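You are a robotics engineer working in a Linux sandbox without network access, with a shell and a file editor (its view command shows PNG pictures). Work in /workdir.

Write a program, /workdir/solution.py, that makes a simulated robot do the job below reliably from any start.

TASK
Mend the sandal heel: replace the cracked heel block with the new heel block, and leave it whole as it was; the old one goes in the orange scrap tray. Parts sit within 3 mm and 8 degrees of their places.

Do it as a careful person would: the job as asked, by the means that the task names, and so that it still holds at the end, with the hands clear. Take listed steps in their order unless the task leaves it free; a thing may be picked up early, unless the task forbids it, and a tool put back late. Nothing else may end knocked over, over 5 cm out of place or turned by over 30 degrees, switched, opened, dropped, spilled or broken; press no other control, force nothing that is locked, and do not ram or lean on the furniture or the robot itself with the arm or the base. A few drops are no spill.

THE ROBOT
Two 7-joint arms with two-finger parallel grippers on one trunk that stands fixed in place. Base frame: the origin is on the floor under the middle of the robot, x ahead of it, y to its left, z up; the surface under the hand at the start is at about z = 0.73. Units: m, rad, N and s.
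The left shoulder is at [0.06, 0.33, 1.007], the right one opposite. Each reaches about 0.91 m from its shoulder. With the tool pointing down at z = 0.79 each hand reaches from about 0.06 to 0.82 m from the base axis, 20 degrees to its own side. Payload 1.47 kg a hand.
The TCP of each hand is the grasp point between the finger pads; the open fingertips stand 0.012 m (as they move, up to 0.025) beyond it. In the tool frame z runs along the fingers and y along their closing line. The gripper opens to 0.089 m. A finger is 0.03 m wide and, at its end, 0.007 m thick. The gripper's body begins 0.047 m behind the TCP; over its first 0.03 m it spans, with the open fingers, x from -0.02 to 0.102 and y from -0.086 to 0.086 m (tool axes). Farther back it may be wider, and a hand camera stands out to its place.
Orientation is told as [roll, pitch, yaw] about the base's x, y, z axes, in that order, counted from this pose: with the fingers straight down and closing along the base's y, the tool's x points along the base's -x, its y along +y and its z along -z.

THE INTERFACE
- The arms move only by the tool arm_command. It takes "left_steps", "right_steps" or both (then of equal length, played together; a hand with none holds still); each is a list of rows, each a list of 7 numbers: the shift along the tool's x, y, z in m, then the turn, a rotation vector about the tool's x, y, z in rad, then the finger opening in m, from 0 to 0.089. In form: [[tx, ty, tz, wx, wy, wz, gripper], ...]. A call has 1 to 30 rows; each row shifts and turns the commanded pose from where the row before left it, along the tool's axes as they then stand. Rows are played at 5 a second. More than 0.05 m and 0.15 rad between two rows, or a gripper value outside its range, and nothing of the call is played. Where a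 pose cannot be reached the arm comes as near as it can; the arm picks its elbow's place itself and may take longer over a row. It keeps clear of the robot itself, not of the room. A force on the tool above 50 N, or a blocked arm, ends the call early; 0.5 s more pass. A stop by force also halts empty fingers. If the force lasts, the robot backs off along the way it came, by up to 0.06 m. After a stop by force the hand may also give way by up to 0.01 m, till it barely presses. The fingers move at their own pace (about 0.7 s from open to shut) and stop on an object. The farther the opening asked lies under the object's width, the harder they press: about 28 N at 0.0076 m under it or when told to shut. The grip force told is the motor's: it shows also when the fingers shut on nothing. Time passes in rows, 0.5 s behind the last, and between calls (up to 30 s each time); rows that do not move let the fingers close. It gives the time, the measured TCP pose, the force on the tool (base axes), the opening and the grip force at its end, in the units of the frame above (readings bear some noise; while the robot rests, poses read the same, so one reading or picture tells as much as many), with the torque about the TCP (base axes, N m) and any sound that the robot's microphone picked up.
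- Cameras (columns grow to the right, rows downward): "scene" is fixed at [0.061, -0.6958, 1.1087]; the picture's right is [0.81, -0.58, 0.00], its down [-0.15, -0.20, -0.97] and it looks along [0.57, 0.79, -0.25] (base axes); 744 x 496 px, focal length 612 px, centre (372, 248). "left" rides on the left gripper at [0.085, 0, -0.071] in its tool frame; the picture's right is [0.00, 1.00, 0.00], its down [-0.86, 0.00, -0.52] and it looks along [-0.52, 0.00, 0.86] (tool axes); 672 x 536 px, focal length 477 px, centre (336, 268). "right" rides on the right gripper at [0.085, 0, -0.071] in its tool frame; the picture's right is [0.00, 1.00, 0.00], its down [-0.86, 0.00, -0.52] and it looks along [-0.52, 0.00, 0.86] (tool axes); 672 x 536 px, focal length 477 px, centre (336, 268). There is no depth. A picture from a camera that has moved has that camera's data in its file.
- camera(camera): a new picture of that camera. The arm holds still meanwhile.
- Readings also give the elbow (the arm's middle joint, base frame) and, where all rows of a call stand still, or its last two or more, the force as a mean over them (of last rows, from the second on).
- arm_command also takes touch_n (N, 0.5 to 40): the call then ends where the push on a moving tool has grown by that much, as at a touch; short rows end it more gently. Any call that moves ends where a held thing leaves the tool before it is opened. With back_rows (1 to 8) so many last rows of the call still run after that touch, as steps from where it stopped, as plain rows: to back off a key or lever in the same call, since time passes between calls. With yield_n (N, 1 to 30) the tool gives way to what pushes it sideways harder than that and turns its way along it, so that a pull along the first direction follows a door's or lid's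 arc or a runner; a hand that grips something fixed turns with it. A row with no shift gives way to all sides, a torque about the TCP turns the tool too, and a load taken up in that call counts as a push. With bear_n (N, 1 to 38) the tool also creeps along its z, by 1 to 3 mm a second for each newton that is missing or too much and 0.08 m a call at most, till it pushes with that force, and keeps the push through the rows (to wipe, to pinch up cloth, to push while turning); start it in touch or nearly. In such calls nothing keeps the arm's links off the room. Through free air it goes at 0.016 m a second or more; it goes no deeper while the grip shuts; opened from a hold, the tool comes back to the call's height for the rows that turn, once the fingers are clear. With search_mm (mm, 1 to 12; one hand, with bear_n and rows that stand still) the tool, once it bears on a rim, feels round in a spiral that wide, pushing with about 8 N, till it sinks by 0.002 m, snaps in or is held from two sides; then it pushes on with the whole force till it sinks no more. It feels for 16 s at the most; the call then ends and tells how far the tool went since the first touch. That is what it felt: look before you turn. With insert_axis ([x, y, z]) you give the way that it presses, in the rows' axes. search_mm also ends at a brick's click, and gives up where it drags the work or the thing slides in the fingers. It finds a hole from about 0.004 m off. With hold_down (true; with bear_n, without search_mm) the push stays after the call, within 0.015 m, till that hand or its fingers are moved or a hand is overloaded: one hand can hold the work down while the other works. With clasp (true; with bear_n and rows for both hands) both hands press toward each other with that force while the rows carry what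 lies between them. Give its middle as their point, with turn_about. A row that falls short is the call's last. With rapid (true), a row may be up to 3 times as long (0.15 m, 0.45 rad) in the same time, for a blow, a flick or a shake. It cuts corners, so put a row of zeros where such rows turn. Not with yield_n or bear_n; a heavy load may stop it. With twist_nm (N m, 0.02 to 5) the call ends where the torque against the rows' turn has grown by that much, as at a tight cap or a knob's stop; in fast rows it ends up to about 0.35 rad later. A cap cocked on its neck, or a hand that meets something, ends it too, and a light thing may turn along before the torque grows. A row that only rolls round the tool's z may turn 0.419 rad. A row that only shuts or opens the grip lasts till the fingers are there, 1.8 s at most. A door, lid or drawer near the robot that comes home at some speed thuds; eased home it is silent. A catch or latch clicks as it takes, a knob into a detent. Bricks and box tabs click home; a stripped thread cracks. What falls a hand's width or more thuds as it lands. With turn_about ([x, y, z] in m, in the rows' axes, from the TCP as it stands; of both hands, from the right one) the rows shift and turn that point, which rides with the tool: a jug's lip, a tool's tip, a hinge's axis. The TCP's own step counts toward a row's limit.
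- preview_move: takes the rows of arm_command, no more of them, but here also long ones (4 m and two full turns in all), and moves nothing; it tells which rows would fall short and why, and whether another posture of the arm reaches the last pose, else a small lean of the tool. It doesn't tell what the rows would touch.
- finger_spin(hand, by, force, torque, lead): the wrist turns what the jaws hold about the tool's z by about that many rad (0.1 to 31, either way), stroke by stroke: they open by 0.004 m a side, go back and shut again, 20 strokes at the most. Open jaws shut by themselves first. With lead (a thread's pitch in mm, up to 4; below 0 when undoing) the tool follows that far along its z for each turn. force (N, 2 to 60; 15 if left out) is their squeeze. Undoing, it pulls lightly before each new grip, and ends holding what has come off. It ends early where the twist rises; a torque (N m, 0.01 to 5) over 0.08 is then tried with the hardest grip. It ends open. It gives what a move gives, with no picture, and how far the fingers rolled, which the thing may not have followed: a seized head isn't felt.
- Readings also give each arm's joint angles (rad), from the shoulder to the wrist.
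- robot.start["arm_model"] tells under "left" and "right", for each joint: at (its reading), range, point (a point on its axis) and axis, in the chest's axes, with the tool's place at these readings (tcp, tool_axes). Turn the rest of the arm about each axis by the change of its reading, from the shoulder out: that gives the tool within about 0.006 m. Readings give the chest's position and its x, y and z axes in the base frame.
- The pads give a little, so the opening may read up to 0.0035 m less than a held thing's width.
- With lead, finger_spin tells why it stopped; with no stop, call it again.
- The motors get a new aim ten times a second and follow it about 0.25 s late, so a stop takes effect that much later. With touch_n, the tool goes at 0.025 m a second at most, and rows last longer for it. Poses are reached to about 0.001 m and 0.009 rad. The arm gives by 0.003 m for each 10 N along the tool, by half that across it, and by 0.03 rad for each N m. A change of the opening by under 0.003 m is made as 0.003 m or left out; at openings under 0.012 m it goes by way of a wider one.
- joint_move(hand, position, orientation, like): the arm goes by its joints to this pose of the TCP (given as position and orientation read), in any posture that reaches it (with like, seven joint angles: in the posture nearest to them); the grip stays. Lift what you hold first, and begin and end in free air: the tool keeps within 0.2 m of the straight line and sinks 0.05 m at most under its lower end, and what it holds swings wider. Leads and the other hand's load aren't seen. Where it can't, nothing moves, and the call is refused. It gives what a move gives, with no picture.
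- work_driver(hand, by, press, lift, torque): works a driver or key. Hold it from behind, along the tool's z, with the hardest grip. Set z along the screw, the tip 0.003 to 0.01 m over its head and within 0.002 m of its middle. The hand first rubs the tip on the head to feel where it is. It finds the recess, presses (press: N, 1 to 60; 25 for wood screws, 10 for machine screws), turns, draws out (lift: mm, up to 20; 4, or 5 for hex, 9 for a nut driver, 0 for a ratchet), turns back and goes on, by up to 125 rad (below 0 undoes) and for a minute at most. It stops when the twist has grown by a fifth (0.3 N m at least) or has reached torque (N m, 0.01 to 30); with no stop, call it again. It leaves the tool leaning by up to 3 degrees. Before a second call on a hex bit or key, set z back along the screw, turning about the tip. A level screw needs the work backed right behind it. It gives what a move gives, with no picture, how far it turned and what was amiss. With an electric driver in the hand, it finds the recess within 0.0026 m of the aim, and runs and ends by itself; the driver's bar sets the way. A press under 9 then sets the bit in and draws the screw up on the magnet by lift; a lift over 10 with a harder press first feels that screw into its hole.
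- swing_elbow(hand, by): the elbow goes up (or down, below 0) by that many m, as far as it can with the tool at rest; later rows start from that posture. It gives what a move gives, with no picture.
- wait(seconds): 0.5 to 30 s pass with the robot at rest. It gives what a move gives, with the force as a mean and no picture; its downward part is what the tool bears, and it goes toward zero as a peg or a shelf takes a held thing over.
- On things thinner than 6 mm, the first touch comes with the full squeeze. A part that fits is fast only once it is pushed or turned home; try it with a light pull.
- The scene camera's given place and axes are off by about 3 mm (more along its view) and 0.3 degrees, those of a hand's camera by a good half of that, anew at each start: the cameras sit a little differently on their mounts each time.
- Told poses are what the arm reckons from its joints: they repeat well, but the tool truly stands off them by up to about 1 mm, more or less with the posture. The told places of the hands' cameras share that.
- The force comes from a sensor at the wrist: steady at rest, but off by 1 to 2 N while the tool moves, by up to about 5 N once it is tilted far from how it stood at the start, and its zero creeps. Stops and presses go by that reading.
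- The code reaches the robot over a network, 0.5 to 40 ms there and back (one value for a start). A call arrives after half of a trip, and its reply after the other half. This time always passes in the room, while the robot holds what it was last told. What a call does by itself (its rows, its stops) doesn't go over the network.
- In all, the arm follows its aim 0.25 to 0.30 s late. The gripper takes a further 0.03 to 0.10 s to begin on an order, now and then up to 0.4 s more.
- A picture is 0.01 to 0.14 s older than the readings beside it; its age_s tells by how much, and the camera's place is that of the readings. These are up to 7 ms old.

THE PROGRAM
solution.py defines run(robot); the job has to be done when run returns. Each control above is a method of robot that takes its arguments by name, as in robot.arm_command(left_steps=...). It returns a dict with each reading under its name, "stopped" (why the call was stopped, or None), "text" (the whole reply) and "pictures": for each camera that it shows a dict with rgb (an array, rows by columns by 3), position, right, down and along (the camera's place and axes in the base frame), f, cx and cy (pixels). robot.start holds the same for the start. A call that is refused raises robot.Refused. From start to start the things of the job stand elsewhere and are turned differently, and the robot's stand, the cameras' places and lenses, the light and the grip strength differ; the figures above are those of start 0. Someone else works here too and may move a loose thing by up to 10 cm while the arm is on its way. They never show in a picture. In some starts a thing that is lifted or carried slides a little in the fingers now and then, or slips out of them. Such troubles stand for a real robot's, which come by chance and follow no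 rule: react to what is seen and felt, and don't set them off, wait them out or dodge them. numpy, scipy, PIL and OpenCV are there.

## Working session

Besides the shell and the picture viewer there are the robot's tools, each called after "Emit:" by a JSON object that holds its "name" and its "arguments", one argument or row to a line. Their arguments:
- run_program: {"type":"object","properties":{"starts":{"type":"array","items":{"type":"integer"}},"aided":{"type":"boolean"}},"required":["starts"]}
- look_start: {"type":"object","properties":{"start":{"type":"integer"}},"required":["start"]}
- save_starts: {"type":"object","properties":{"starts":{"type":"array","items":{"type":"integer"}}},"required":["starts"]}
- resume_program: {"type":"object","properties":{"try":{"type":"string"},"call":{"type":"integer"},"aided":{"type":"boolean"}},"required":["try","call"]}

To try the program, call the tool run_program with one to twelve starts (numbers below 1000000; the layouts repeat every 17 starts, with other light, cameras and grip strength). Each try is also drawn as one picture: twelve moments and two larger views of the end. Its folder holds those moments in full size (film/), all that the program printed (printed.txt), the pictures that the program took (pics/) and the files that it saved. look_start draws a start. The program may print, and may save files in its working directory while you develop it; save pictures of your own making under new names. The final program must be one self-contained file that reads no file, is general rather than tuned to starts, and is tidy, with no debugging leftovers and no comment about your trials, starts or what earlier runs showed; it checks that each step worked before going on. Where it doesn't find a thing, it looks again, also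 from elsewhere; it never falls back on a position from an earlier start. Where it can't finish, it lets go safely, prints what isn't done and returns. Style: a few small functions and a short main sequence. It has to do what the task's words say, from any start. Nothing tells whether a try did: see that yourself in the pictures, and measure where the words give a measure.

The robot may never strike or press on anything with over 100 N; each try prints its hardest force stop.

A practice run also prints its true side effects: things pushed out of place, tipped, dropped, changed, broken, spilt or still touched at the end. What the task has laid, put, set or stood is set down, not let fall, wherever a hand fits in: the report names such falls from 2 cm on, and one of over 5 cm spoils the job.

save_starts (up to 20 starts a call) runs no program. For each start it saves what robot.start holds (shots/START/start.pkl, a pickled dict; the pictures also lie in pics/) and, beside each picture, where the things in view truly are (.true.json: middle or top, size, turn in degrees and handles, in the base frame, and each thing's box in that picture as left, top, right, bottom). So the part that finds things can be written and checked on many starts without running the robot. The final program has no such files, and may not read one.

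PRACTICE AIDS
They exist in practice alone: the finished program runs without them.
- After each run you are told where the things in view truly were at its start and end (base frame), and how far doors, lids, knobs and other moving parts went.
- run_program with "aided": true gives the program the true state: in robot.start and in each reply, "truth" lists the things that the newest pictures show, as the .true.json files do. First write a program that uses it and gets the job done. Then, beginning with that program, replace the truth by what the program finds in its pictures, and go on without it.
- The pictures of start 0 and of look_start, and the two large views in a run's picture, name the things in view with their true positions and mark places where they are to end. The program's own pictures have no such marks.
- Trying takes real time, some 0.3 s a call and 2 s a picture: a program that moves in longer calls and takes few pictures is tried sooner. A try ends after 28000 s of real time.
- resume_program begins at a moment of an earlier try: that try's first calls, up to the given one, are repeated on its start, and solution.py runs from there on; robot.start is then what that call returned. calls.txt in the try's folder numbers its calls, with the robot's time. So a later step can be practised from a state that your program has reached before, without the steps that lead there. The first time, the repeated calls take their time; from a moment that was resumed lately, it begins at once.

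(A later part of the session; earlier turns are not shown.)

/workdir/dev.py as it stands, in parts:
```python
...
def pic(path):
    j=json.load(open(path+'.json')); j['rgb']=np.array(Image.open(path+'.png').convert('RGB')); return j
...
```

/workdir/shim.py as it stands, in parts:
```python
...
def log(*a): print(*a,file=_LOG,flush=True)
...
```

```bash
cd /workdir && cat src/b_view.py src/c_hand.py
```

```text
# ------------------------------------------------------------------ seeing

class View:
    """One picture, with the means to lay models over it."""

    def __init__(self, picture, table_colour, eye_shift=(0, 0, 0)):
        self.table_colour = table_colour
        self.eye = np.array(picture["position"]) + eye_shift
        self.axes = np.array([picture[name] for name in ("right", "down", "along")])
        self.focal = picture["f"]
        self.centre = np.array([picture["cx"], picture["cy"]]) - 0.5
        self.rgb = cv2.GaussianBlur(np.asarray(picture["rgb"], np.float32), (0, 0), 0.8)
        tone = np.log(cv2.GaussianBlur(self.rgb, (0, 0), 0.8) + 25)
        down, right = np.gradient(tone, axis=(0, 1))
        doubled = np.dstack([(right ** 2 - down ** 2).mean(2), (2 * right * down).mean(2)])
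        self.edges = doubled / ((right ** 2 + down ** 2).mean(2)[..., None] + 0.015 ** 2)

    def pixels(self, points):
        local = (points - self.eye) @ self.axes.T
        return local[..., :2] / np.maximum(local[..., 2:], 1e-3) * self.focal + self.centre

    @staticmethod
    def sample(image, pixels, outside=np.nan):
        where = [pixels[..., 1], pixels[..., 0]]
        return np.stack([ndimage.map_coordinates(image[..., i], where, order=1, cval=outside)
                         for i in range(image.shape[2])], -1)

    def draw(self, model, frames):
        """Pixels of a model's edges, their normals in the picture, and which of them show."""
        points = place(frames, model[:, 0])
        pixels = self.pixels(points)
        along = self.pixels(points + 1e-4 * rotate(frames, model[:, 1])) - pixels
        across = along[..., ::-1] * (1, -1) / (norm(along, axis=-1, keepdims=True) + 1e-12)
        rays = self.eye - points
        shows = (rays * rotate(frames, model[:, 2])).sum(-1) > 0.12 * norm(rays, axis=-1)
        return pixels, across, shows

    def match(self, model, frames):
        """How well the model's edges lie on the picture's, 1 at best."""
        pixels, across, shows = self.draw(model, frames)
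        u, v = across[..., 0], across[..., 1]
        edges = self.sample(self.edges, pixels, 0.0)
        agreement = edges[..., 0] * (u * u - v * v) + edges[..., 1] * 2 * u * v
        return (agreement * shows).sum(-1) / np.maximum(shows.sum(-1), 0.3 * len(model))

    def best(self, model, frames):
        return frames[np.argmax(self.match(model, frames))]

    def edge_offsets(self, pixels, across, reach):
        """Distance along each normal to the edge nearby, and how distinct that is."""
        steps = span(reach + 1, 0.5)
        profile = self.sample(self.rgb, pixels[:, None] + steps[:, None] * across[:, None])
        slope = norm(profile[:, 2:] - profile[:, :-2], axis=-1) / (profile.mean((1, 2))[:, None] + 25)
        slope, steps = np.nan_to_num(slope), steps[2:-2]
        before, here, after = slope[:, :-2], slope[:, 1:-1], slope[:, 2:]
        distinct = here / (here + 0.04) * ((here > before) & (here >= after))
        pick = np.arange(len(pixels)), np.argmax(distinct * np.exp(-0.5 * (steps / reach) ** 2), 1)
        bend = np.minimum((before - 2 * here + after)[pick], -1e-9)
        return steps[pick[1]] + np.clip(0.25 * (before - after)[pick] / bend, -0.25, 0.25), distinct[pick]

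    def fit(self, model, frame, free=("x", "y", "yaw")):
        """Move the model along its free directions until it lies on the edges."""
        units = np.array([0.001 if name in ("x", "y", "z") else 0.04 for name in free])
        nudges = np.array([pose(**{name: unit * 0.1}) for name, unit in zip(free, units)])
        for reach in (4, 3, 3, 2, 2, 1.5):
            pixels, across, shows = self.draw(model, frame)
            offsets, distinct = self.edge_offsets(pixels, across, reach)
            moved = self.pixels(place(frame @ nudges, model[:, 0])) - pixels
            gains = 10 * (moved * across).sum(-1).T
            step = np.zeros(len(free))
            for _ in range(3):
                weights = shows * distinct ** 2 / (1 + ((offsets - gains @ step) / (0.3 * reach)) ** 2)
                step = np.linalg.solve((gains.T * weights) @ gains + 0.05 * np.eye(len(free)),
                                       (gains.T * weights) @ offsets)
            frame = frame @ pose(**dict(zip(free, step * units)))
        return frame

    def colour(self, points):
        colours = self.sample(self.rgb, self.pixels(points))
        colours = colours[np.isfinite(colours[:, 0])]
        return np.median(colours, 0) if len(colours) else np.zeros(3)


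def shapes(view, model, z, count=10):
    """Poses of whatever has a layer's outline and stands at that height, the best match first."""
    xs, ys = np.arange(0.2, 0.92, 0.0025), view.eye[1] + span(0.4, 0.0025)
    centres = np.dstack([*np.meshgrid(xs, ys, indexing="ij"), np.full((len(xs), len(ys)), z)])
    seen = np.isfinite(view.sample(view.rgb[..., :1], view.pixels(centres))[..., 0])
    roundness = np.zeros(seen.shape)
    roundness[seen] = view.match(arc(model[0, 0, 2], 0, 2 * np.pi, 24), pose(*centres[seen].T))
    peaks = (roundness == ndimage.maximum_filter(roundness, 7)) & (roundness > 0.25)
    turns = pose_grid(x=span(0.002, 0.002), y=span(0.002, 0.002), yaw=np.radians(np.arange(0, 360, 8)))
    found = [view.fit(model, view.best(model, pose(*centre) @ turns))
             for centre in centres[peaks][np.argsort(-roundness[peaks])[:count]]]
    return sorted(found, key=lambda frame: -view.match(model, frame))


# ------------------------------------------------------------------- hands

OPEN, WIDE = 0.068, 0.089
PAD_DEPTH, SHUT_DEPTH = 0.0228, 0.0246      # fingertips under the TCP: on a layer, and shut
TRAVEL = TABLE + 0.20
TOOL_AXES = np.array([1, -1, -1])


class Stuck(Exception):
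    """The job can't go on."""


class Slipped(Exception):
    """A layer is no longer in the fingers."""


class Hand:
    def __init__(self, robot, side):
        self.robot, self.side = robot, side
        start = robot.start
        self.shoulder = np.add(start["chest position"], start["arm_model"][side]["point"][0])
        outward = np.sign(self.shoulder[1])
        self.rest = pose(0.40, 0.42 * outward, TABLE + 0.27, -outward * np.pi / 2)
        self.eye_shift = np.zeros(3)
        self.table_colour = np.median(start["pictures"][side]["rgb"][:180].reshape(-1, 3), 0)
        self.opening, self.holding = WIDE, False
        self.read(start)
        self.aim = self.pose

    def read(self, reply):
        self.text, self.stopped = reply["text"], reply["stopped"]
        self.pose = pose(*reply[self.side + "_position"], *reply[self.side + "_orientation"][::-1]) @ pose(yaw=np.pi)
        self.force = np.array(reply[self.side + "_contact_force"])
        self.width = reply[self.side + "_grip_width"]

    def look(self):
        picture = self.robot.camera(camera=self.side)["pictures"][self.side]
        return View(picture, self.table_colour, rotate(self.pose, self.eye_shift))

    def bearing(self, frame):
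        return np.arctan2(frame[1, 3] - self.shoulder[1], frame[0, 3] - self.shoulder[0])

    def twist(self, frame):
        """The last joint's angle, roughly: zero with the camera away from the shoulder."""
        return wrap(numbers(frame)[3] - self.bearing(frame))

    def radius(self, z):
        """How far from the shoulder the tool can point straight down at that height."""
        return 0.076 + np.sqrt(0.64 ** 2 - (z + 0.247 - self.shoulder[2]) ** 2)

    def can_reach(self, frame):
        return (abs(self.twist(frame)) < 2.55
                and 0.25 < norm(frame[:2, 3] - self.shoulder[:2]) < self.radius(frame[2, 3] + 0.06))

    def within_reach(self, frame):
        out = frame[:2, 3] - self.shoulder[:2]
        return pose(*(out * min(0, self.radius(frame[2, 3]) / norm(out) - 1))) @ frame

    def play(self, steps, **options):
        rows = [[*(step[:3, 3] * TOOL_AXES), *(Rotation.from_matrix(step[:3, :3]).as_rotvec() * TOOL_AXES),
                 self.opening] for step in steps]
        self.read(self.robot.arm_command(**{self.side + "_steps": np.array(rows).tolist()}, **options))

    def move(self, goal, step=0.03, touch=None):
        """Go straight to a pose. With touch, stop at that force and tell whether it was met."""
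        ends = np.array([numbers(self.aim), numbers(goal)])
        ends[:, 3] = [self.bearing(frame) + self.twist(frame) for frame in (self.aim, goal)]
        change = ends[1] - ends[0]
        frames = pose(*np.linspace(*ends, 2 + int(max(norm(change[:3]) / step, np.abs(change[3:]).sum() / 0.14))).T)
        steps = inv(frames[:-1]) @ frames[1:]
        for first in range(0, len(steps), 30):
            self.play(steps[first:first + 30], **({"touch_n": touch} if touch else {}))
            if self.stopped:
                break
        miss = numbers(inv(goal) @ self.pose)
        arrived = not self.stopped and norm(miss[:3]) < 0.008 and norm(miss[3:]) < 0.05
        self.aim = goal.copy()
        if not arrived:
            self.aim[:3, 3] = self.pose[:3, 3]
            if norm(miss[3:]) > 0.02:
                self.aim = self.pose
        self.check_hold()
        if not arrived and not (touch and self.stopped):
            raise Stuck(f"the {self.side} hand can't get where it has to go")
        return not arrived

    def check_hold(self):
        if self.holding and self.width < self.opening + 0.003:
            self.holding = False
            raise Slipped

    def settle(self, goal):
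        """Go to a pose, then take out what the arm's friction left over."""
        self.move(goal, 0.01)
        for _ in range(3):
            miss = goal[:3, 3] - self.pose[:3, 3]
            if np.abs(miss).max() > 0.0006:
                self.move(pose(*(0.6 * miss)) @ self.aim)

    def shift(self, z, step=0.03, touch=None):
        return self.move(pose(z=z) @ self.aim, step, touch)

    def travel(self, goal, height=TRAVEL):
        """Go up, across and down to a pose."""
        if self.aim[2, 3] < height - 0.005:
            self.move(self.within_reach(at_height(self.aim, height)))
        if goal[2, 3] < height - 0.005:
            self.move(self.within_reach(at_height(goal, height)))
        self.move(goal)

    def grip(self, opening):
        self.opening, self.holding = opening, False
        self.play([pose()])

    def press(self, force, **options):
        """Bear straight down on what is under the fingers."""
        down = rotate(inv(self.pose), np.array([0, 0, -1.0])) * TOOL_AXES
        self.play([pose()] * 8, bear_n=force, insert_axis=down.tolist(), **options)

    def retire(self):
        if apart(self.aim, self.rest) > 0.02:
            self.travel(self.rest)
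```

```bash
cd /workdir && cat shim.py exp.py dev.py t1.py mont.py
```

```text
# ---- practice shim
import json as _json, traceback as _tb, inspect as _insp
_LOG=open('log.txt','w')
def log(*a): print(*a,file=_LOG,flush=True)
def fmt(f):
    if f is None: return 'None'
    n=numbers(f); return '[%.1f %.1f %.1f | %.1f %.1f %.1f]'%(*(n[:3]*1000),*np.degrees(n[3:]))
class Spy:
    def __init__(s,r): s.r=r; s.start=r.start; s.Refused=r.Refused; s.n=0; s.last=r.start; s.shots=[]; s.truth=r.start.get('truth')
    def who(s): return '>'.join([f.function for f in _insp.stack(0)[2:9] if f.filename.endswith('solution.py') and f.function not in('play','_run','run','f')][::-1])
    def __getattr__(s,name):
        def f(**k):
            rep=getattr(s.r,name)(**k); s.n+=1
            if name=='camera':
                c=k['camera']; s.truth=rep.get('truth')
                s.shots.append(dict(n=s.n,cam=c,who=s.who(),truth=s.truth,pos=s.last.get(c+'_position'),ori=s.last.get(c+'_orientation'),width=s.last.get(c+'_grip_width'),eye=list(map(float,rep['pictures'][c]['position']))))
                _json.dump(s.shots,open('shots.json','w'))
                log(s.n,'PIC',c,s.who(),' '.join('%s%s/%s/%s'%(t['name'].replace('heel ','')[:5],t['centre'],t['yaw'],t['tilt']) for t in (s.truth or []) if t['name'] in('heel tip','heel lift','heel trim','new heel block','cracked heel block','lasted sandal','scrap tray')).replace('0.','.').replace(', ',','))
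            elif 'time_s' in rep:
                s.last=rep; h='left' if ('left_steps' in k or k.get('hand')=='left') else 'right'
                ex=[l for l in rep['text'].split('\n') if not l.startswith(('time_s','left_','right_','chest','left joints','right joints','stops so far')) and 'changed by as much' not in l]
                log(s.n,'t%.0f'%rep['time_s'],h[0].upper(),s.who(),len(k.get(h+'_steps',[])),{a:b for a,b in k.items() if 'steps' not in a and a!='insert_axis'} or '',rep[h+'_position'],rep[h+'_orientation'],'F',rep[h+'_contact_force'],'w',rep[h+'_grip_width'],'el',round(rep[h+'_elbow'][2],2),'j7',rep[h+'_joint angles'][6],'STOP' if rep['stopped'] else '',ex or '')
            else: log(s.n,name,rep['text'])
            return rep
        return f
_run=run
def run(robot):
    try: _run(Spy(robot))
    except Exception: log(_tb.format_exc()); raise
def run(robot):
    T={t['name']:t for t in robot.start['truth']}; t=T['cracked heel block']
    seat=pose(*t['centre'][:2],t['foot_top_z'][0],np.radians(t['yaw']))@pose(0.002)
    L,R=Hand(robot,'left'),Hand(robot,'right')
    R.retire()
    L.travel(pose(0.62,0.07,1.02,-np.pi/2)); L.look()
    L.travel(seat@pose(0.01,0,0.11)); L.look()
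    L.grip(0); L.settle(seat@pose(z=HEEL_HEIGHT+SHUT_DEPTH+0.005)); L.shift(-0.012,0.001,3); L.shift(0.03)
    L.opening=WIDE
    L.move(seat@pose(-0.01,0,0.11,np.pi)); L.look()
    L.opening=OPEN
    g=seat@pose(0.01,0,LEVEL['tip']+0.002+PAD_DEPTH,np.pi)
    L.move(pose(z=0.02)@g); L.settle(g)
    spot=seat@pose(0.08,0,0.02)
    R.opening=0
    hold=pose(*spot[:3,3],R.bearing(spot)+np.pi/2,0,-0.7)@pose(z=SHUT_DEPTH)
    R.travel(hold@pose(z=0.12))
    R.move(pose(z=0.025)@hold,0.015)
    robot.camera(camera='scene')
    R.shift(-0.04,0.002,3)
    R.press(14,hold_down=True)
    L.look()
    L.grip(0.043)
    L.shift(0.012,0.001)
    robot.camera(camera='scene')
    R.play([pose()])
    R.shift(0.025,0.005)
    R.move(hold@pose(z=0.12))
    R.retire()
    L.shift(-0.014,0.001,5)
    L.grip(OPEN); L.shift(0.03); L.look(); L.opening=0
    L.move(seat@pose(z=0.11))
    L.settle(seat@pose(z=HEEL_HEIGHT+SHUT_DEPTH+0.006)); L.shift(-0.012,0.001,3)
    for f in (12,16,20,24,28,32,36):
        L.press(f)
        if 'snap' in L.text: break
    L.look()
    L.play([pose()]); L.play([pose(z=0.004)]); L.play([pose(z=0.004)]); L.aim=L.pose
    L.shift(-0.012,0.001,3); L.shift(0.04); L.look()
import json,pickle,glob,time,sys
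from PIL import Image
exec(''.join(open(f).read() for f in sorted(glob.glob('/workdir/src/*.py'))))
np.set_printoptions(precision=4,suppress=True,linewidth=200)
def pic(path):
    j=json.load(open(path+'.json')); j['rgb']=np.array(Image.open(path+'.png').convert('RGB')); return j
def overlay(v,items,scale=2,crop=None):
    im=cv2.resize(np.clip(255*(v.rgb/255)**0.8,0,255).astype(np.uint8),None,fx=scale,fy=scale,interpolation=cv2.INTER_CUBIC)
    for m,f in items:
        px,ac,sh=v.draw(m,f)
        for p in px[sh]: cv2.circle(im,tuple(np.round(((p+0.5)*scale-0.5)*16).astype(int)),20,(255,0,0),-1,cv2.LINE_AA,4)
    if crop:
        c=((px[sh].mean(0)+0.5)*scale).astype(int); h=crop*scale//2
        im=np.pad(im,((h,h),(h,h),(0,0)))[max(c[1],0):max(c[1],0)+2*h,max(c[0],0):max(c[0],0)+2*h]
    return im
def true_pose(t):
    return pose(*t['centre'][:2],t['foot_top_z'][0],np.radians(t['yaw']))@pose(0.002)
def fmt(f):
    n=numbers(f); return '[%.1f %.1f %.1f | %.1f %.1f %.1f]'%(*(n[:3]*1000),*np.degrees(n[3:]))
from dev import *
for s in range(17):
  for c in ('left','right'):
    T={t['name']:t for t in json.load(open(f'shots/{s}/pics/000_{c}.true.json'))['things']}
    v=View(pic(f'shots/{s}/pics/000_{c}'))
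    o=f'{s} {c}'
    for name,kind,z in (('new heel block','new block',TABLE),('cracked heel block','heel',TABLE+SEAT_HEIGHT)):
        if 'box' not in T[name] or (c=='right' and kind=='heel'): continue
        t0=time.time(); F=shapes(v,MODEL[kind],z); tp=true_pose(T[name])
        good=[f for f in F if apart(f,tp)<0.012]; bad=[f for f in F if apart(f,tp)>0.03]
        o+=f' | {kind} '+(f'{v.match(MODEL[kind],good[0]):.2f} {fmt(inv(tp)@good[0])}' if good else 'none')+f' bad {v.match(MODEL[kind],bad[0]) if bad else 0:.2f} {time.time()-t0:.1f}s'
    if '|' in o: print(o)
import sys
from PIL import Image, ImageDraw
def mont(out,files,cols=3,scale=1.0):
    ims=[Image.open(f).convert('RGB') for f in files]
    w=max(i.size[0] for i in ims);h=max(i.size[1] for i in ims)
    rows=(len(ims)+cols-1)//cols
    M=Image.new('RGB',(w*cols,h*rows))
    for i,im in enumerate(ims):
        ImageDraw.Draw(im).text((4,4),files[i][-40:],fill=(255,0,0))
        M.paste(im,((i%cols)*w,(i//cols)*h))
    if scale!=1: M=M.resize((int(M.size[0]*scale),int(M.size[1]*scale)),Image.LANCZOS)
    M.save(out)
if __name__=='__main__':
    mont(sys.argv[1],sys.argv[4:],int(sys.argv[2]),float(sys.argv[3]))
```

```bash
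cd /workdir && ls runs/008_start2 runs/008_start2/pics runs/004_start2/pics | head -120; cut -c1-330 runs/008_start2/log.txt
```

```text
runs/004_start2/pics:
000_left.json
000_left.png
000_right.json
000_right.png
000_scene.json
000_scene.png
004_left.json
004_left.png
009_left.json
009_left.png
017_left.json
017_left.png
019_left.json
019_left.png
027_left.json
027_left.png
032_left.json
032_left.png
036_left.json
036_left.png
044_left.json
044_left.png
047_left.json
047_left.png
054_left.json
054_left.png
059_left.json
059_left.png
064_left.json
064_left.png
071_left.json
071_left.png
074_left.json
074_left.png
081_left.json
081_left.png
086_left.json
086_left.png
091_left.json
091_left.png
098_left.json
098_left.png
101_left.json
101_left.png
112_left.json
112_left.png
116_left.json
116_left.png
118_left.json
118_left.png
122_left.json
122_left.png

runs/008_start2:
calls.txt
film
film.png
log.txt
pics
printed.txt
shots.json
solution.py

runs/008_start2/pics:
000_left.json
000_left.png
000_right.json
000_right.png
000_scene.json
000_scene.png
004_left.json
004_left.png
006_left.json
006_left.png
014_left.json
014_left.png
020_scene.json
020_scene.png
023_left.json
023_left.png
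027_scene.json
027_scene.png
1 t3 R retire>travel>move 13  [0.4005, -0.4202, 0.9997] [0.0, 0.0, -1.569] F [-0.1, 0.1, 0.2] w 0.0887 el 1.29 j7 -1.714  
2 t6 L travel>move 12  [0.6207, 0.071, 1.0203] [0.004, 0.004, 1.575] F [0.2, -0.2, 0.5] w 0.0887 el 1.23 j7 -1.286  
3 PIC left look new b[.537,.259,.743]/115.0/0 trim[.61,.132,.848]/-9.0/0 lift[.61,.132,.856]/-9.0/0 tip[.61,.132,.865]/-9.0/0 crack[.61,.132,.831]/-9.0/0 laste[.61,.042,.804]/-9.0/0 scrap[.57,-.195,.745]/-9.0/0
4 t8 L travel>move 4  [0.6101, 0.1204, 0.9286] [0.002, 0.007, 1.569] F [0.1, -0.3, 0.1] w 0.0887 el 1.24 j7 -1.393  
5 PIC left look new b[.537,.259,.743]/115.0/0 trim[.61,.132,.848]/-9.0/0 lift[.61,.132,.856]/-9.0/0 tip[.61,.132,.865]/-9.0/0 crack[.61,.132,.831]/-9.0/0 laste[.61,.042,.804]/-9.0/0 scrap[.57,-.195,.745]/-9.0/0
6 t9 L grip 1  [0.6101, 0.1204, 0.9284] [0.004, 0.004, 1.569] F [0.2, 0.2, 0.2] w 0.0 el 1.24 j7 -1.391  
7 t10 L settle>move 4  [0.6102, 0.1304, 0.8992] [0.004, 0.004, 1.569] F [0.2, 0.1, 0.0] w 0.0 el 1.24 j7 -1.419  
8 t13 L shift>move 13 {'touch_n': 3} [0.6106, 0.1306, 0.8938] [0.004, 0.004, 1.569] F [0.2, 0.2, 0.7] w 0.0 el 1.24 j7 -1.421 STOP 
9 t14 L shift>move 2  [0.61, 0.1309, 0.9235] [0.004, 0.002, 1.569] F [0.3, 0.1, 0.0] w 0.0 el 1.25 j7 -1.403  
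10 t19 L move 23  [0.6099, 0.1394, 0.9288] [0.002, 0.0, -1.567] F [0.0, 0.4, -0.1] w 0.0887 el 1.22 j7 1.504  
11 PIC left look new b[.537,.259,.743]/115.0/0 trim[.61,.132,.848]/-9.0/0 lift[.61,.132,.856]/-9.0/0 tip[.61,.132,.865]/-9.0/0 crack[.61,.132,.831]/-9.0/0 laste[.61,.042,.804]/-9.0/0 scrap[.57,-.195,.745]/-9.0/0
12 t20 L move 2  [0.6097, 0.1196, 0.9055] [0.002, 0.0, -1.567] F [0.4, 0.0, -0.1] w 0.0676 el 1.21 j7 1.527  
13 t21 L settle>move 3  [0.6097, 0.1203, 0.8846] [0.002, 0.0, -1.567] F [0.0, 0.0, 0.1] w 0.0676 el 1.2 j7 1.513  
14 t25 R travel>move 15  [0.5331, -0.0018, 0.9484] [0.7, 0.0, -0.967] F [0.6, -0.4, 0.4] w 0.0 el 1.29 j7 -1.508  
15 t27 R move 7  [0.596, 0.0421, 0.8818] [0.7, 0.0, -0.965] F [0.0, -0.1, 0.3] w 0.0 el 1.25 j7 -1.429  
16 PIC scene  new b[.537,.259,.743]/115.0/0 trim[.61,.132,.848]/-9.0/0 lift[.61,.132,.856]/-9.0/0 tip[.61,.132,.865]/-9.0/0 crack[.61,.132,.831]/-9.0/0 laste[.61,.042,.804]/-9.0/0 scrap[.57,-.195,.745]/-9.0/0
17 t29 R shift>move 21 {'touch_n': 3} [0.5962, 0.0422, 0.8706] [0.703, 0.0, -0.965] F [-0.1, 0.5, 0.7] w 0.0 el 1.25 j7 -1.422 STOP 
18 t31 R press 8 {'bear_n': 14, 'hold_down': True} [0.5987, 0.0443, 0.8687] [0.726, -0.005, -0.965] F [-0.9, 0.1, 13.8] w 0.0 el 1.24 j7 -1.415  
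19 PIC left look new b[.537,.259,.743]/115.0/0 trim[.613,.132,.848]/-91.0/2 lift[.613,.132,.856]/-91.0/2 tip[.614,.132,.865]/-91.0/2 crack[.613,.132,.831]/-91.0/2 laste[.611,.042,.804]/-91.0/2 scrap[.57,-.195,.745]/-9.0/0
20 t32 L grip 1  [0.6098, 0.1203, 0.8862] [0.005, 0.0, -1.567] F [2.7, 0.7, 2.5] w 0.0519 el 1.2 j7 1.515  
21 t36 L shift>move 13  [0.6096, 0.1202, 0.8971] [0.004, 0.0, -1.567] F [0.4, 0.2, -0.1] w 0.0519 el 1.2 j7 1.524  ['heard: pop']
22 PIC scene  new b[.537,.259,.743]/115.0/0 trim[.61,.133,.848]/-9.0/1 lift[.61,.133,.856]/-9.0/1 tip[.61,.133,.876]/-9.0/0 crack[.61,.133,.831]/-9.0/1 laste[.61,.042,.804]/-9.0/1 scrap[.57,-.195,.745]/-9.0/0
23 t36 R  1  [0.598, 0.046, 0.8679] [0.726, -0.004, -0.962] F [-1.4, 1.3, 13.9] w 0.0 el 1.24 j7 -1.415  
24 t38 R shift>move 6  [0.596, 0.0412, 0.8799] [0.698, -0.004, -0.962] F [0.3, 0.0, 0.1] w 0.0 el 1.25 j7 -1.419  
Traceback (most recent call last):
  File "solution.py", line 420, in run
    try: _run(Spy(robot))
         ~~~~^^^^^^^^^^^^
  File "solution.py", line 378, in run
    R.shift(0.025,0.005)
    ~~~~~~~^^^^^^^^^^^^^
  File "solution.py", line 330, in shift
    return self.move(pose(z=z) @ self.aim, step, touch)
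           ~~~~~~~~~^^^^^^^^^^^^^^^^^^^^^^^^^^^^^^^^^^^
  File "solution.py", line 313, in move
    raise Stuck(f"the {self.side} hand can't get where it has to go")
<run_path>.Stuck: the right hand can't get where it has to go
```

View /workdir/start0/pics/000_scene.png

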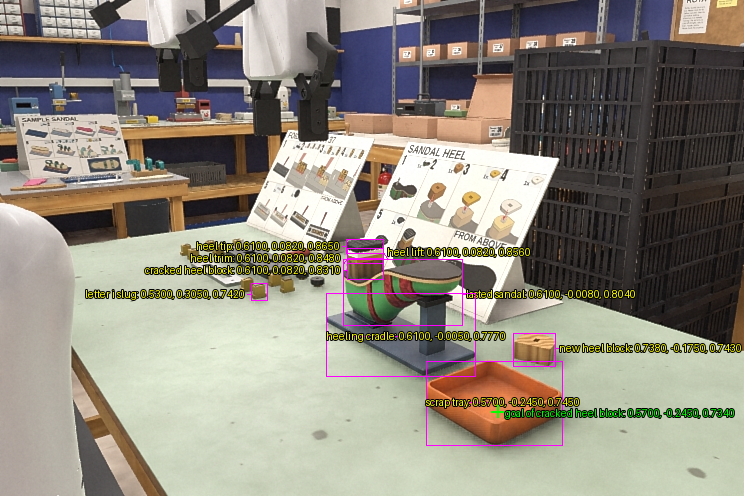

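```bash
cd /workdir && python3 mont.py v/m1.png 4 0.6 runs/008_start2/pics/004_left.png runs/008_start2/pics/006_left.png runs/008_start2/pics/014_left.png runs/004_start2/pics/0{19,27,36,47,59,64,74,86,91}_left.png; cat runs/004_start2/solution.py | tail -60; cat runs/008_start2/pics/004_left.json; python3 -c "
import json
print(json.dumps(json.load(open('runs/008_start2/shots.json'))[0]['truth'],indent=None)[:2500])"
```

```text
    def __init__(s,robot,side):
        s.r=robot; s.side=side; s.upd(robot.start); s.grip=0.089; s.cp=s.p.copy(); s.cR=s.R.copy()
    def upd(s,rep):
        s.rep=rep; s.p=np.array(rep[s.side+'_position']); o=rep[s.side+'_orientation']
        s.R=Rot.from_euler('xyz',o).as_matrix()@R0
        s.f=np.array(rep[s.side+'_contact_force']); s.w=rep[s.side+'_grip_width']; s.tq=np.array(rep[s.side+'_ft_torque'])
    def rows(s,p,R=None,grip=None,step=0.04,rstep=0.14,p0=None,Rs=None):
        p0=s.p if p0 is None else p0; Rs=s.R if Rs is None else Rs
        R=Rs if R is None else R; g=s.grip if grip is None else grip
        p=np.array(p,float); rv=Rot.from_matrix(Rs.T@R).as_rotvec()
        n=int(max(1,np.ceil(np.linalg.norm(p-p0)/step),np.ceil(np.linalg.norm(rv)/rstep)))
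        out=[]
        for i in range(n):
            Ri=Rs@Rot.from_rotvec(rv*i/n).as_matrix()
            out.append([*map(float,Ri.T@(p-p0)/n),*map(float,rv/n),g])
        return out
    def cmd(s,rows,tag='',**kw):
        for i in range(0,len(rows),30):
            rep=s.r.arm_command(**{s.side+'_steps':rows[i:i+30]},**kw); s.upd(rep); s.grip=rows[-1][6]
            print(tag,s.side,'t',rep['time_s'],'p',s.p,'o',rep[s.side+'_orientation'],'f',s.f,'tq',s.tq,'w',s.w,'ff',rep[s.side+'_finger_force'],'stop',rep['stopped'],'pics',list(rep.get('pictures',{})))
            if rep['stopped']: break
        return rep
    def go(s,p,R=None,grip=None,step=0.04,tag='',**kw):
        return s.cmd(s.rows(p,R,grip,step),tag=tag,**kw)
    def setgrip(s,g,tag='grip'): return s.cmd([[0,0,0,0,0,0,g]],tag=tag)
def truth(rep):
    t=rep.get('truth')
    if isinstance(t,dict): t=t.get('things',t)
    return {x['name']:x for x in t}
def show(robot,cam='left'):
    r=robot.camera(camera=cam); T=truth(r)
    print('   TRUE',{k:(v.get('centre'),v['yaw'],v.get('tilt')) for k,v in T.items() if ('heel' in k and 'leaf' not in k) or 'sandal' in k})
def run(robot):
    T=truth(robot.start); h=np.array(T['heel tip']['centre'])
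    L=Arm(robot,'left'); Y=ori(np.pi/2)
    x,y=h[0],h[1]-0.008
    L.go([x,y,0.95],Y,grip=0.066)
    for i,(name,foot) in enumerate((('tip',0.860),('lift',0.852),('trim',0.844),('block',0.826))):
        z=foot+0.0015+0.0228
        L.go([x,y,0.95],Y,grip=0.066)
        L.go([x,y,0.91],Y); show(robot)
        L.go([x,y,z],Y,step=0.005)
        L.go([x,y,z],Y,step=0.005)
        L.setgrip(0.044); show(robot)
        for k in range(6):
            L.cmd([[0,0,-0.002,0,0,0,L.grip]],tag='PULL')
        show(robot)
        L.go([x,y,0.93],Y,step=0.005); show(robot)
        px,py=0.42+0.0*i,0.25-0.08*i
        L.go([px,py,0.93],Y)
        L.go([px,py,0.775],Y)
        L.go([px,py,0.75],Y,step=0.002,touch_n=3,tag='SET')
        L.setgrip(0.066)
        L.go([px,py,0.80],Y); show(robot)
        L.go([px,py,0.95],Y)
    L.go([x,y,0.95],Y); show(robot)
    L.go([x,y,0.89],Y); show(robot)
    L.go([x,y,0.95],Y)
    L.go([x,y,0.95],ori(0.2))
    L.go([x-0.03,y,0.88],ori(0.2,-0.5)); show(robot)
{"position": [0.6209, -0.0132, 1.092], "right": [-1.0, -0.0023, 0.0041], "down": [0.0001, 0.8577, 0.5141], "along": [-0.0047, 0.5141, -0.8577], "f": 476.7, "cx": 336.0, "cy": 268.0, "age_s": 0.089}[{"name": "new heel block", "centre": [0.537, 0.259, 0.743], "size": [0.048, 0.052, 0.026], "yaw": 115.0, "tilt": 0, "foot_top_z": [0.73, 0.756]}, {"name": "heel trim", "centre": [0.61, 0.132, 0.848], "size": [0.048, 0.052, 0.008], "yaw": -90.0, "tilt": 0, "foot_top_z": [0.844, 0.852]}, {"name": "heel lift", "centre": [0.61, 0.132, 0.856], "size": [0.048, 0.052, 0.008], "yaw": -90.0, "tilt": 0, "foot_top_z": [0.852, 0.86]}, {"name": "heel tip", "centre": [0.61, 0.132, 0.865], "size": [0.048, 0.052, 0.009], "yaw": -90.0, "tilt": 0, "foot_top_z": [0.86, 0.87]}, {"name": "cracked heel block", "centre":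 [0.61, 0.132, 0.831], "size": [0.048, 0.052, 0.026], "yaw": -90.0, "tilt": 0, "foot_top_z": [0.818, 0.844]}, {"name": "orange scrap tray", "top": [0.57, -0.195, 0.734], "size": [0.104, 0.104], "yaw": -90.0}, {"name": "lasted sandal", "centre": [0.61, 0.042, 0.804], "size": [0.241, 0.091, 0.123], "yaw": -90.0, "tilt": 0, "foot_top_z": [0.742, 0.867]}, {"name": "heeling cradle", "centre": [0.61, 0.045, 0.777], "size": [0.25, 0.1, 0.095], "yaw": -90.0, "tilt": 0, "foot_top_z": [0.73, 0.825]}, {"name": "heel leaflet", "centre": [0.858, 0.173, 0.863], "size": [0.42, 0.193, 0.265], "yaw": -95.0, "tilt": 0, "foot_top_z": [0.73, 0.995]}, {"name": "scrap tray", "centre": [0.57, -0.195, 0.745], "size": [0.12, 0.12, 0.03], "yaw": -90.0, "tilt": 0, "foot_top_z": [0.73, 0.76]}, {"name": "thumb nut", "centre": [0.655, 0.35, 0.738], "size": [0.028, 0.027, 0.016], "yaw": 180.0, "tilt": 0, "foot_top_z": [0.73, 0.746]}, {"name": "letter l slug", "centre": [0.59, 0.355, 0.742], "size": [0.014, 0.026, 0.024], "yaw": -90.0, "tilt": 0, "foot_top_z": [0.73, 0.754]}, {"name": "letter i slug", "centre": [0.53, 0.355, 0.742], "size": [0.012, 0.026, 0.024], "yaw": -90.0, "tilt": 0, "foot_top_z": [0.73, 0.754]}, {"name": "letter r slug", "centre": [0.59, 0.405, 0.742], "size": [0.016, 0.026, 0.024], "yaw": -90.0, "tilt": 0, "foot_top_z": [0.73, 0.754]}, {"name": "thumb nut", "centre": [0.655, 0.41, 0.738], "size": [0.028, 0.027, 0.016], "yaw": 180.0, "tilt": 0, "foot_top_z": [0.73, 0.746]}, {"name": "figure seven slug", "centre": [0.53, 0.405, 0.742], "size": [0.014, 0.026, 0.024], "yaw": -90.0, "tilt": 0, "foot_top_z": [0.73, 0.754]}]
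```

View /workdir/v/m1.png

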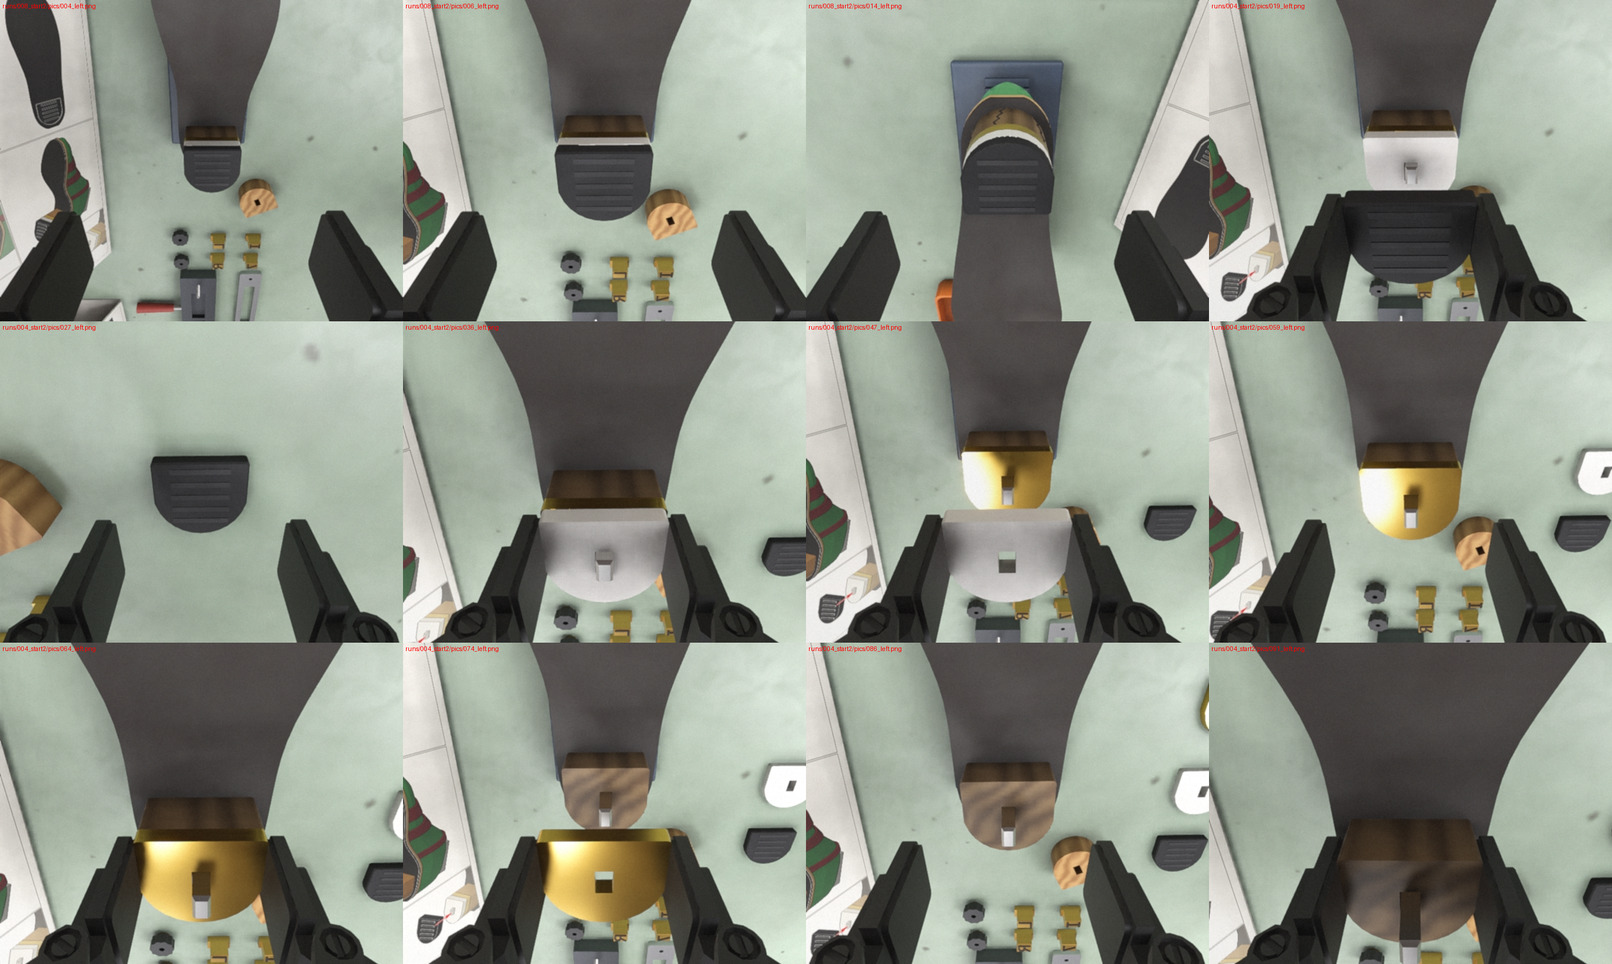

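```bash
cd /workdir && cat > t2.py <<'EOF'
from dev import *
ims=[]
for s,c in [(0,'left'),(1,'right'),(3,'left'),(5,'left'),(6,'right'),(8,'left'),(9,'left'),(10,'right'),(12,'left'),(13,'right'),(15,'left'),(16,'left')]:
    p=pic(f'shots/{s}/pics/000_{c}')
    tc=np.median(p['rgb'][:180].reshape(-1,3),0)
    rgb=cv2.GaussianBlur(p['rgb'].astype(np.float32),(0,0),1.5)
    t=np.log((rgb+10)/(tc+10))
    green=t[...,1]-(t[...,0]+t[...,2])/2; warm=t[...,0]-t[...,2]; br=t.mean(2)
    bare=(np.abs(green)<0.045)&(np.abs(warm)<0.12)&(br>-0.6)
    orange=(t[...,0]-t[...,1]>0.42)&(t[...,0]>-0.6)
    im=p['rgb'].copy(); im[bare]=im[bare]*0.5+np.array([0,0,127]); im[orange]=(255,0,255)
    ims.append(cv2.resize(im,None,fx=0.6,fy=0.6,interpolation=cv2.INTER_AREA)); print(s,c,tc)
Image.fromarray(np.vstack([np.hstack(ims[i:i+4]) for i in range(0,12,4)])).save('v/m2.png')
EOF
python3 t2.py
```

```text
0 left [197. 204. 179.]
1 right [163. 181. 166.]
3 left [204. 218. 194.]
5 left [166. 179. 161.]
6 right [173. 184. 162.]
8 left [184. 192. 165.]
9 left [211. 215. 189.]
10 right [157. 171. 154.]
12 left [173. 178. 153.]
13 right [176. 179. 153.]
15 left [193. 202. 179.]
16 left [168. 176. 148.]
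```

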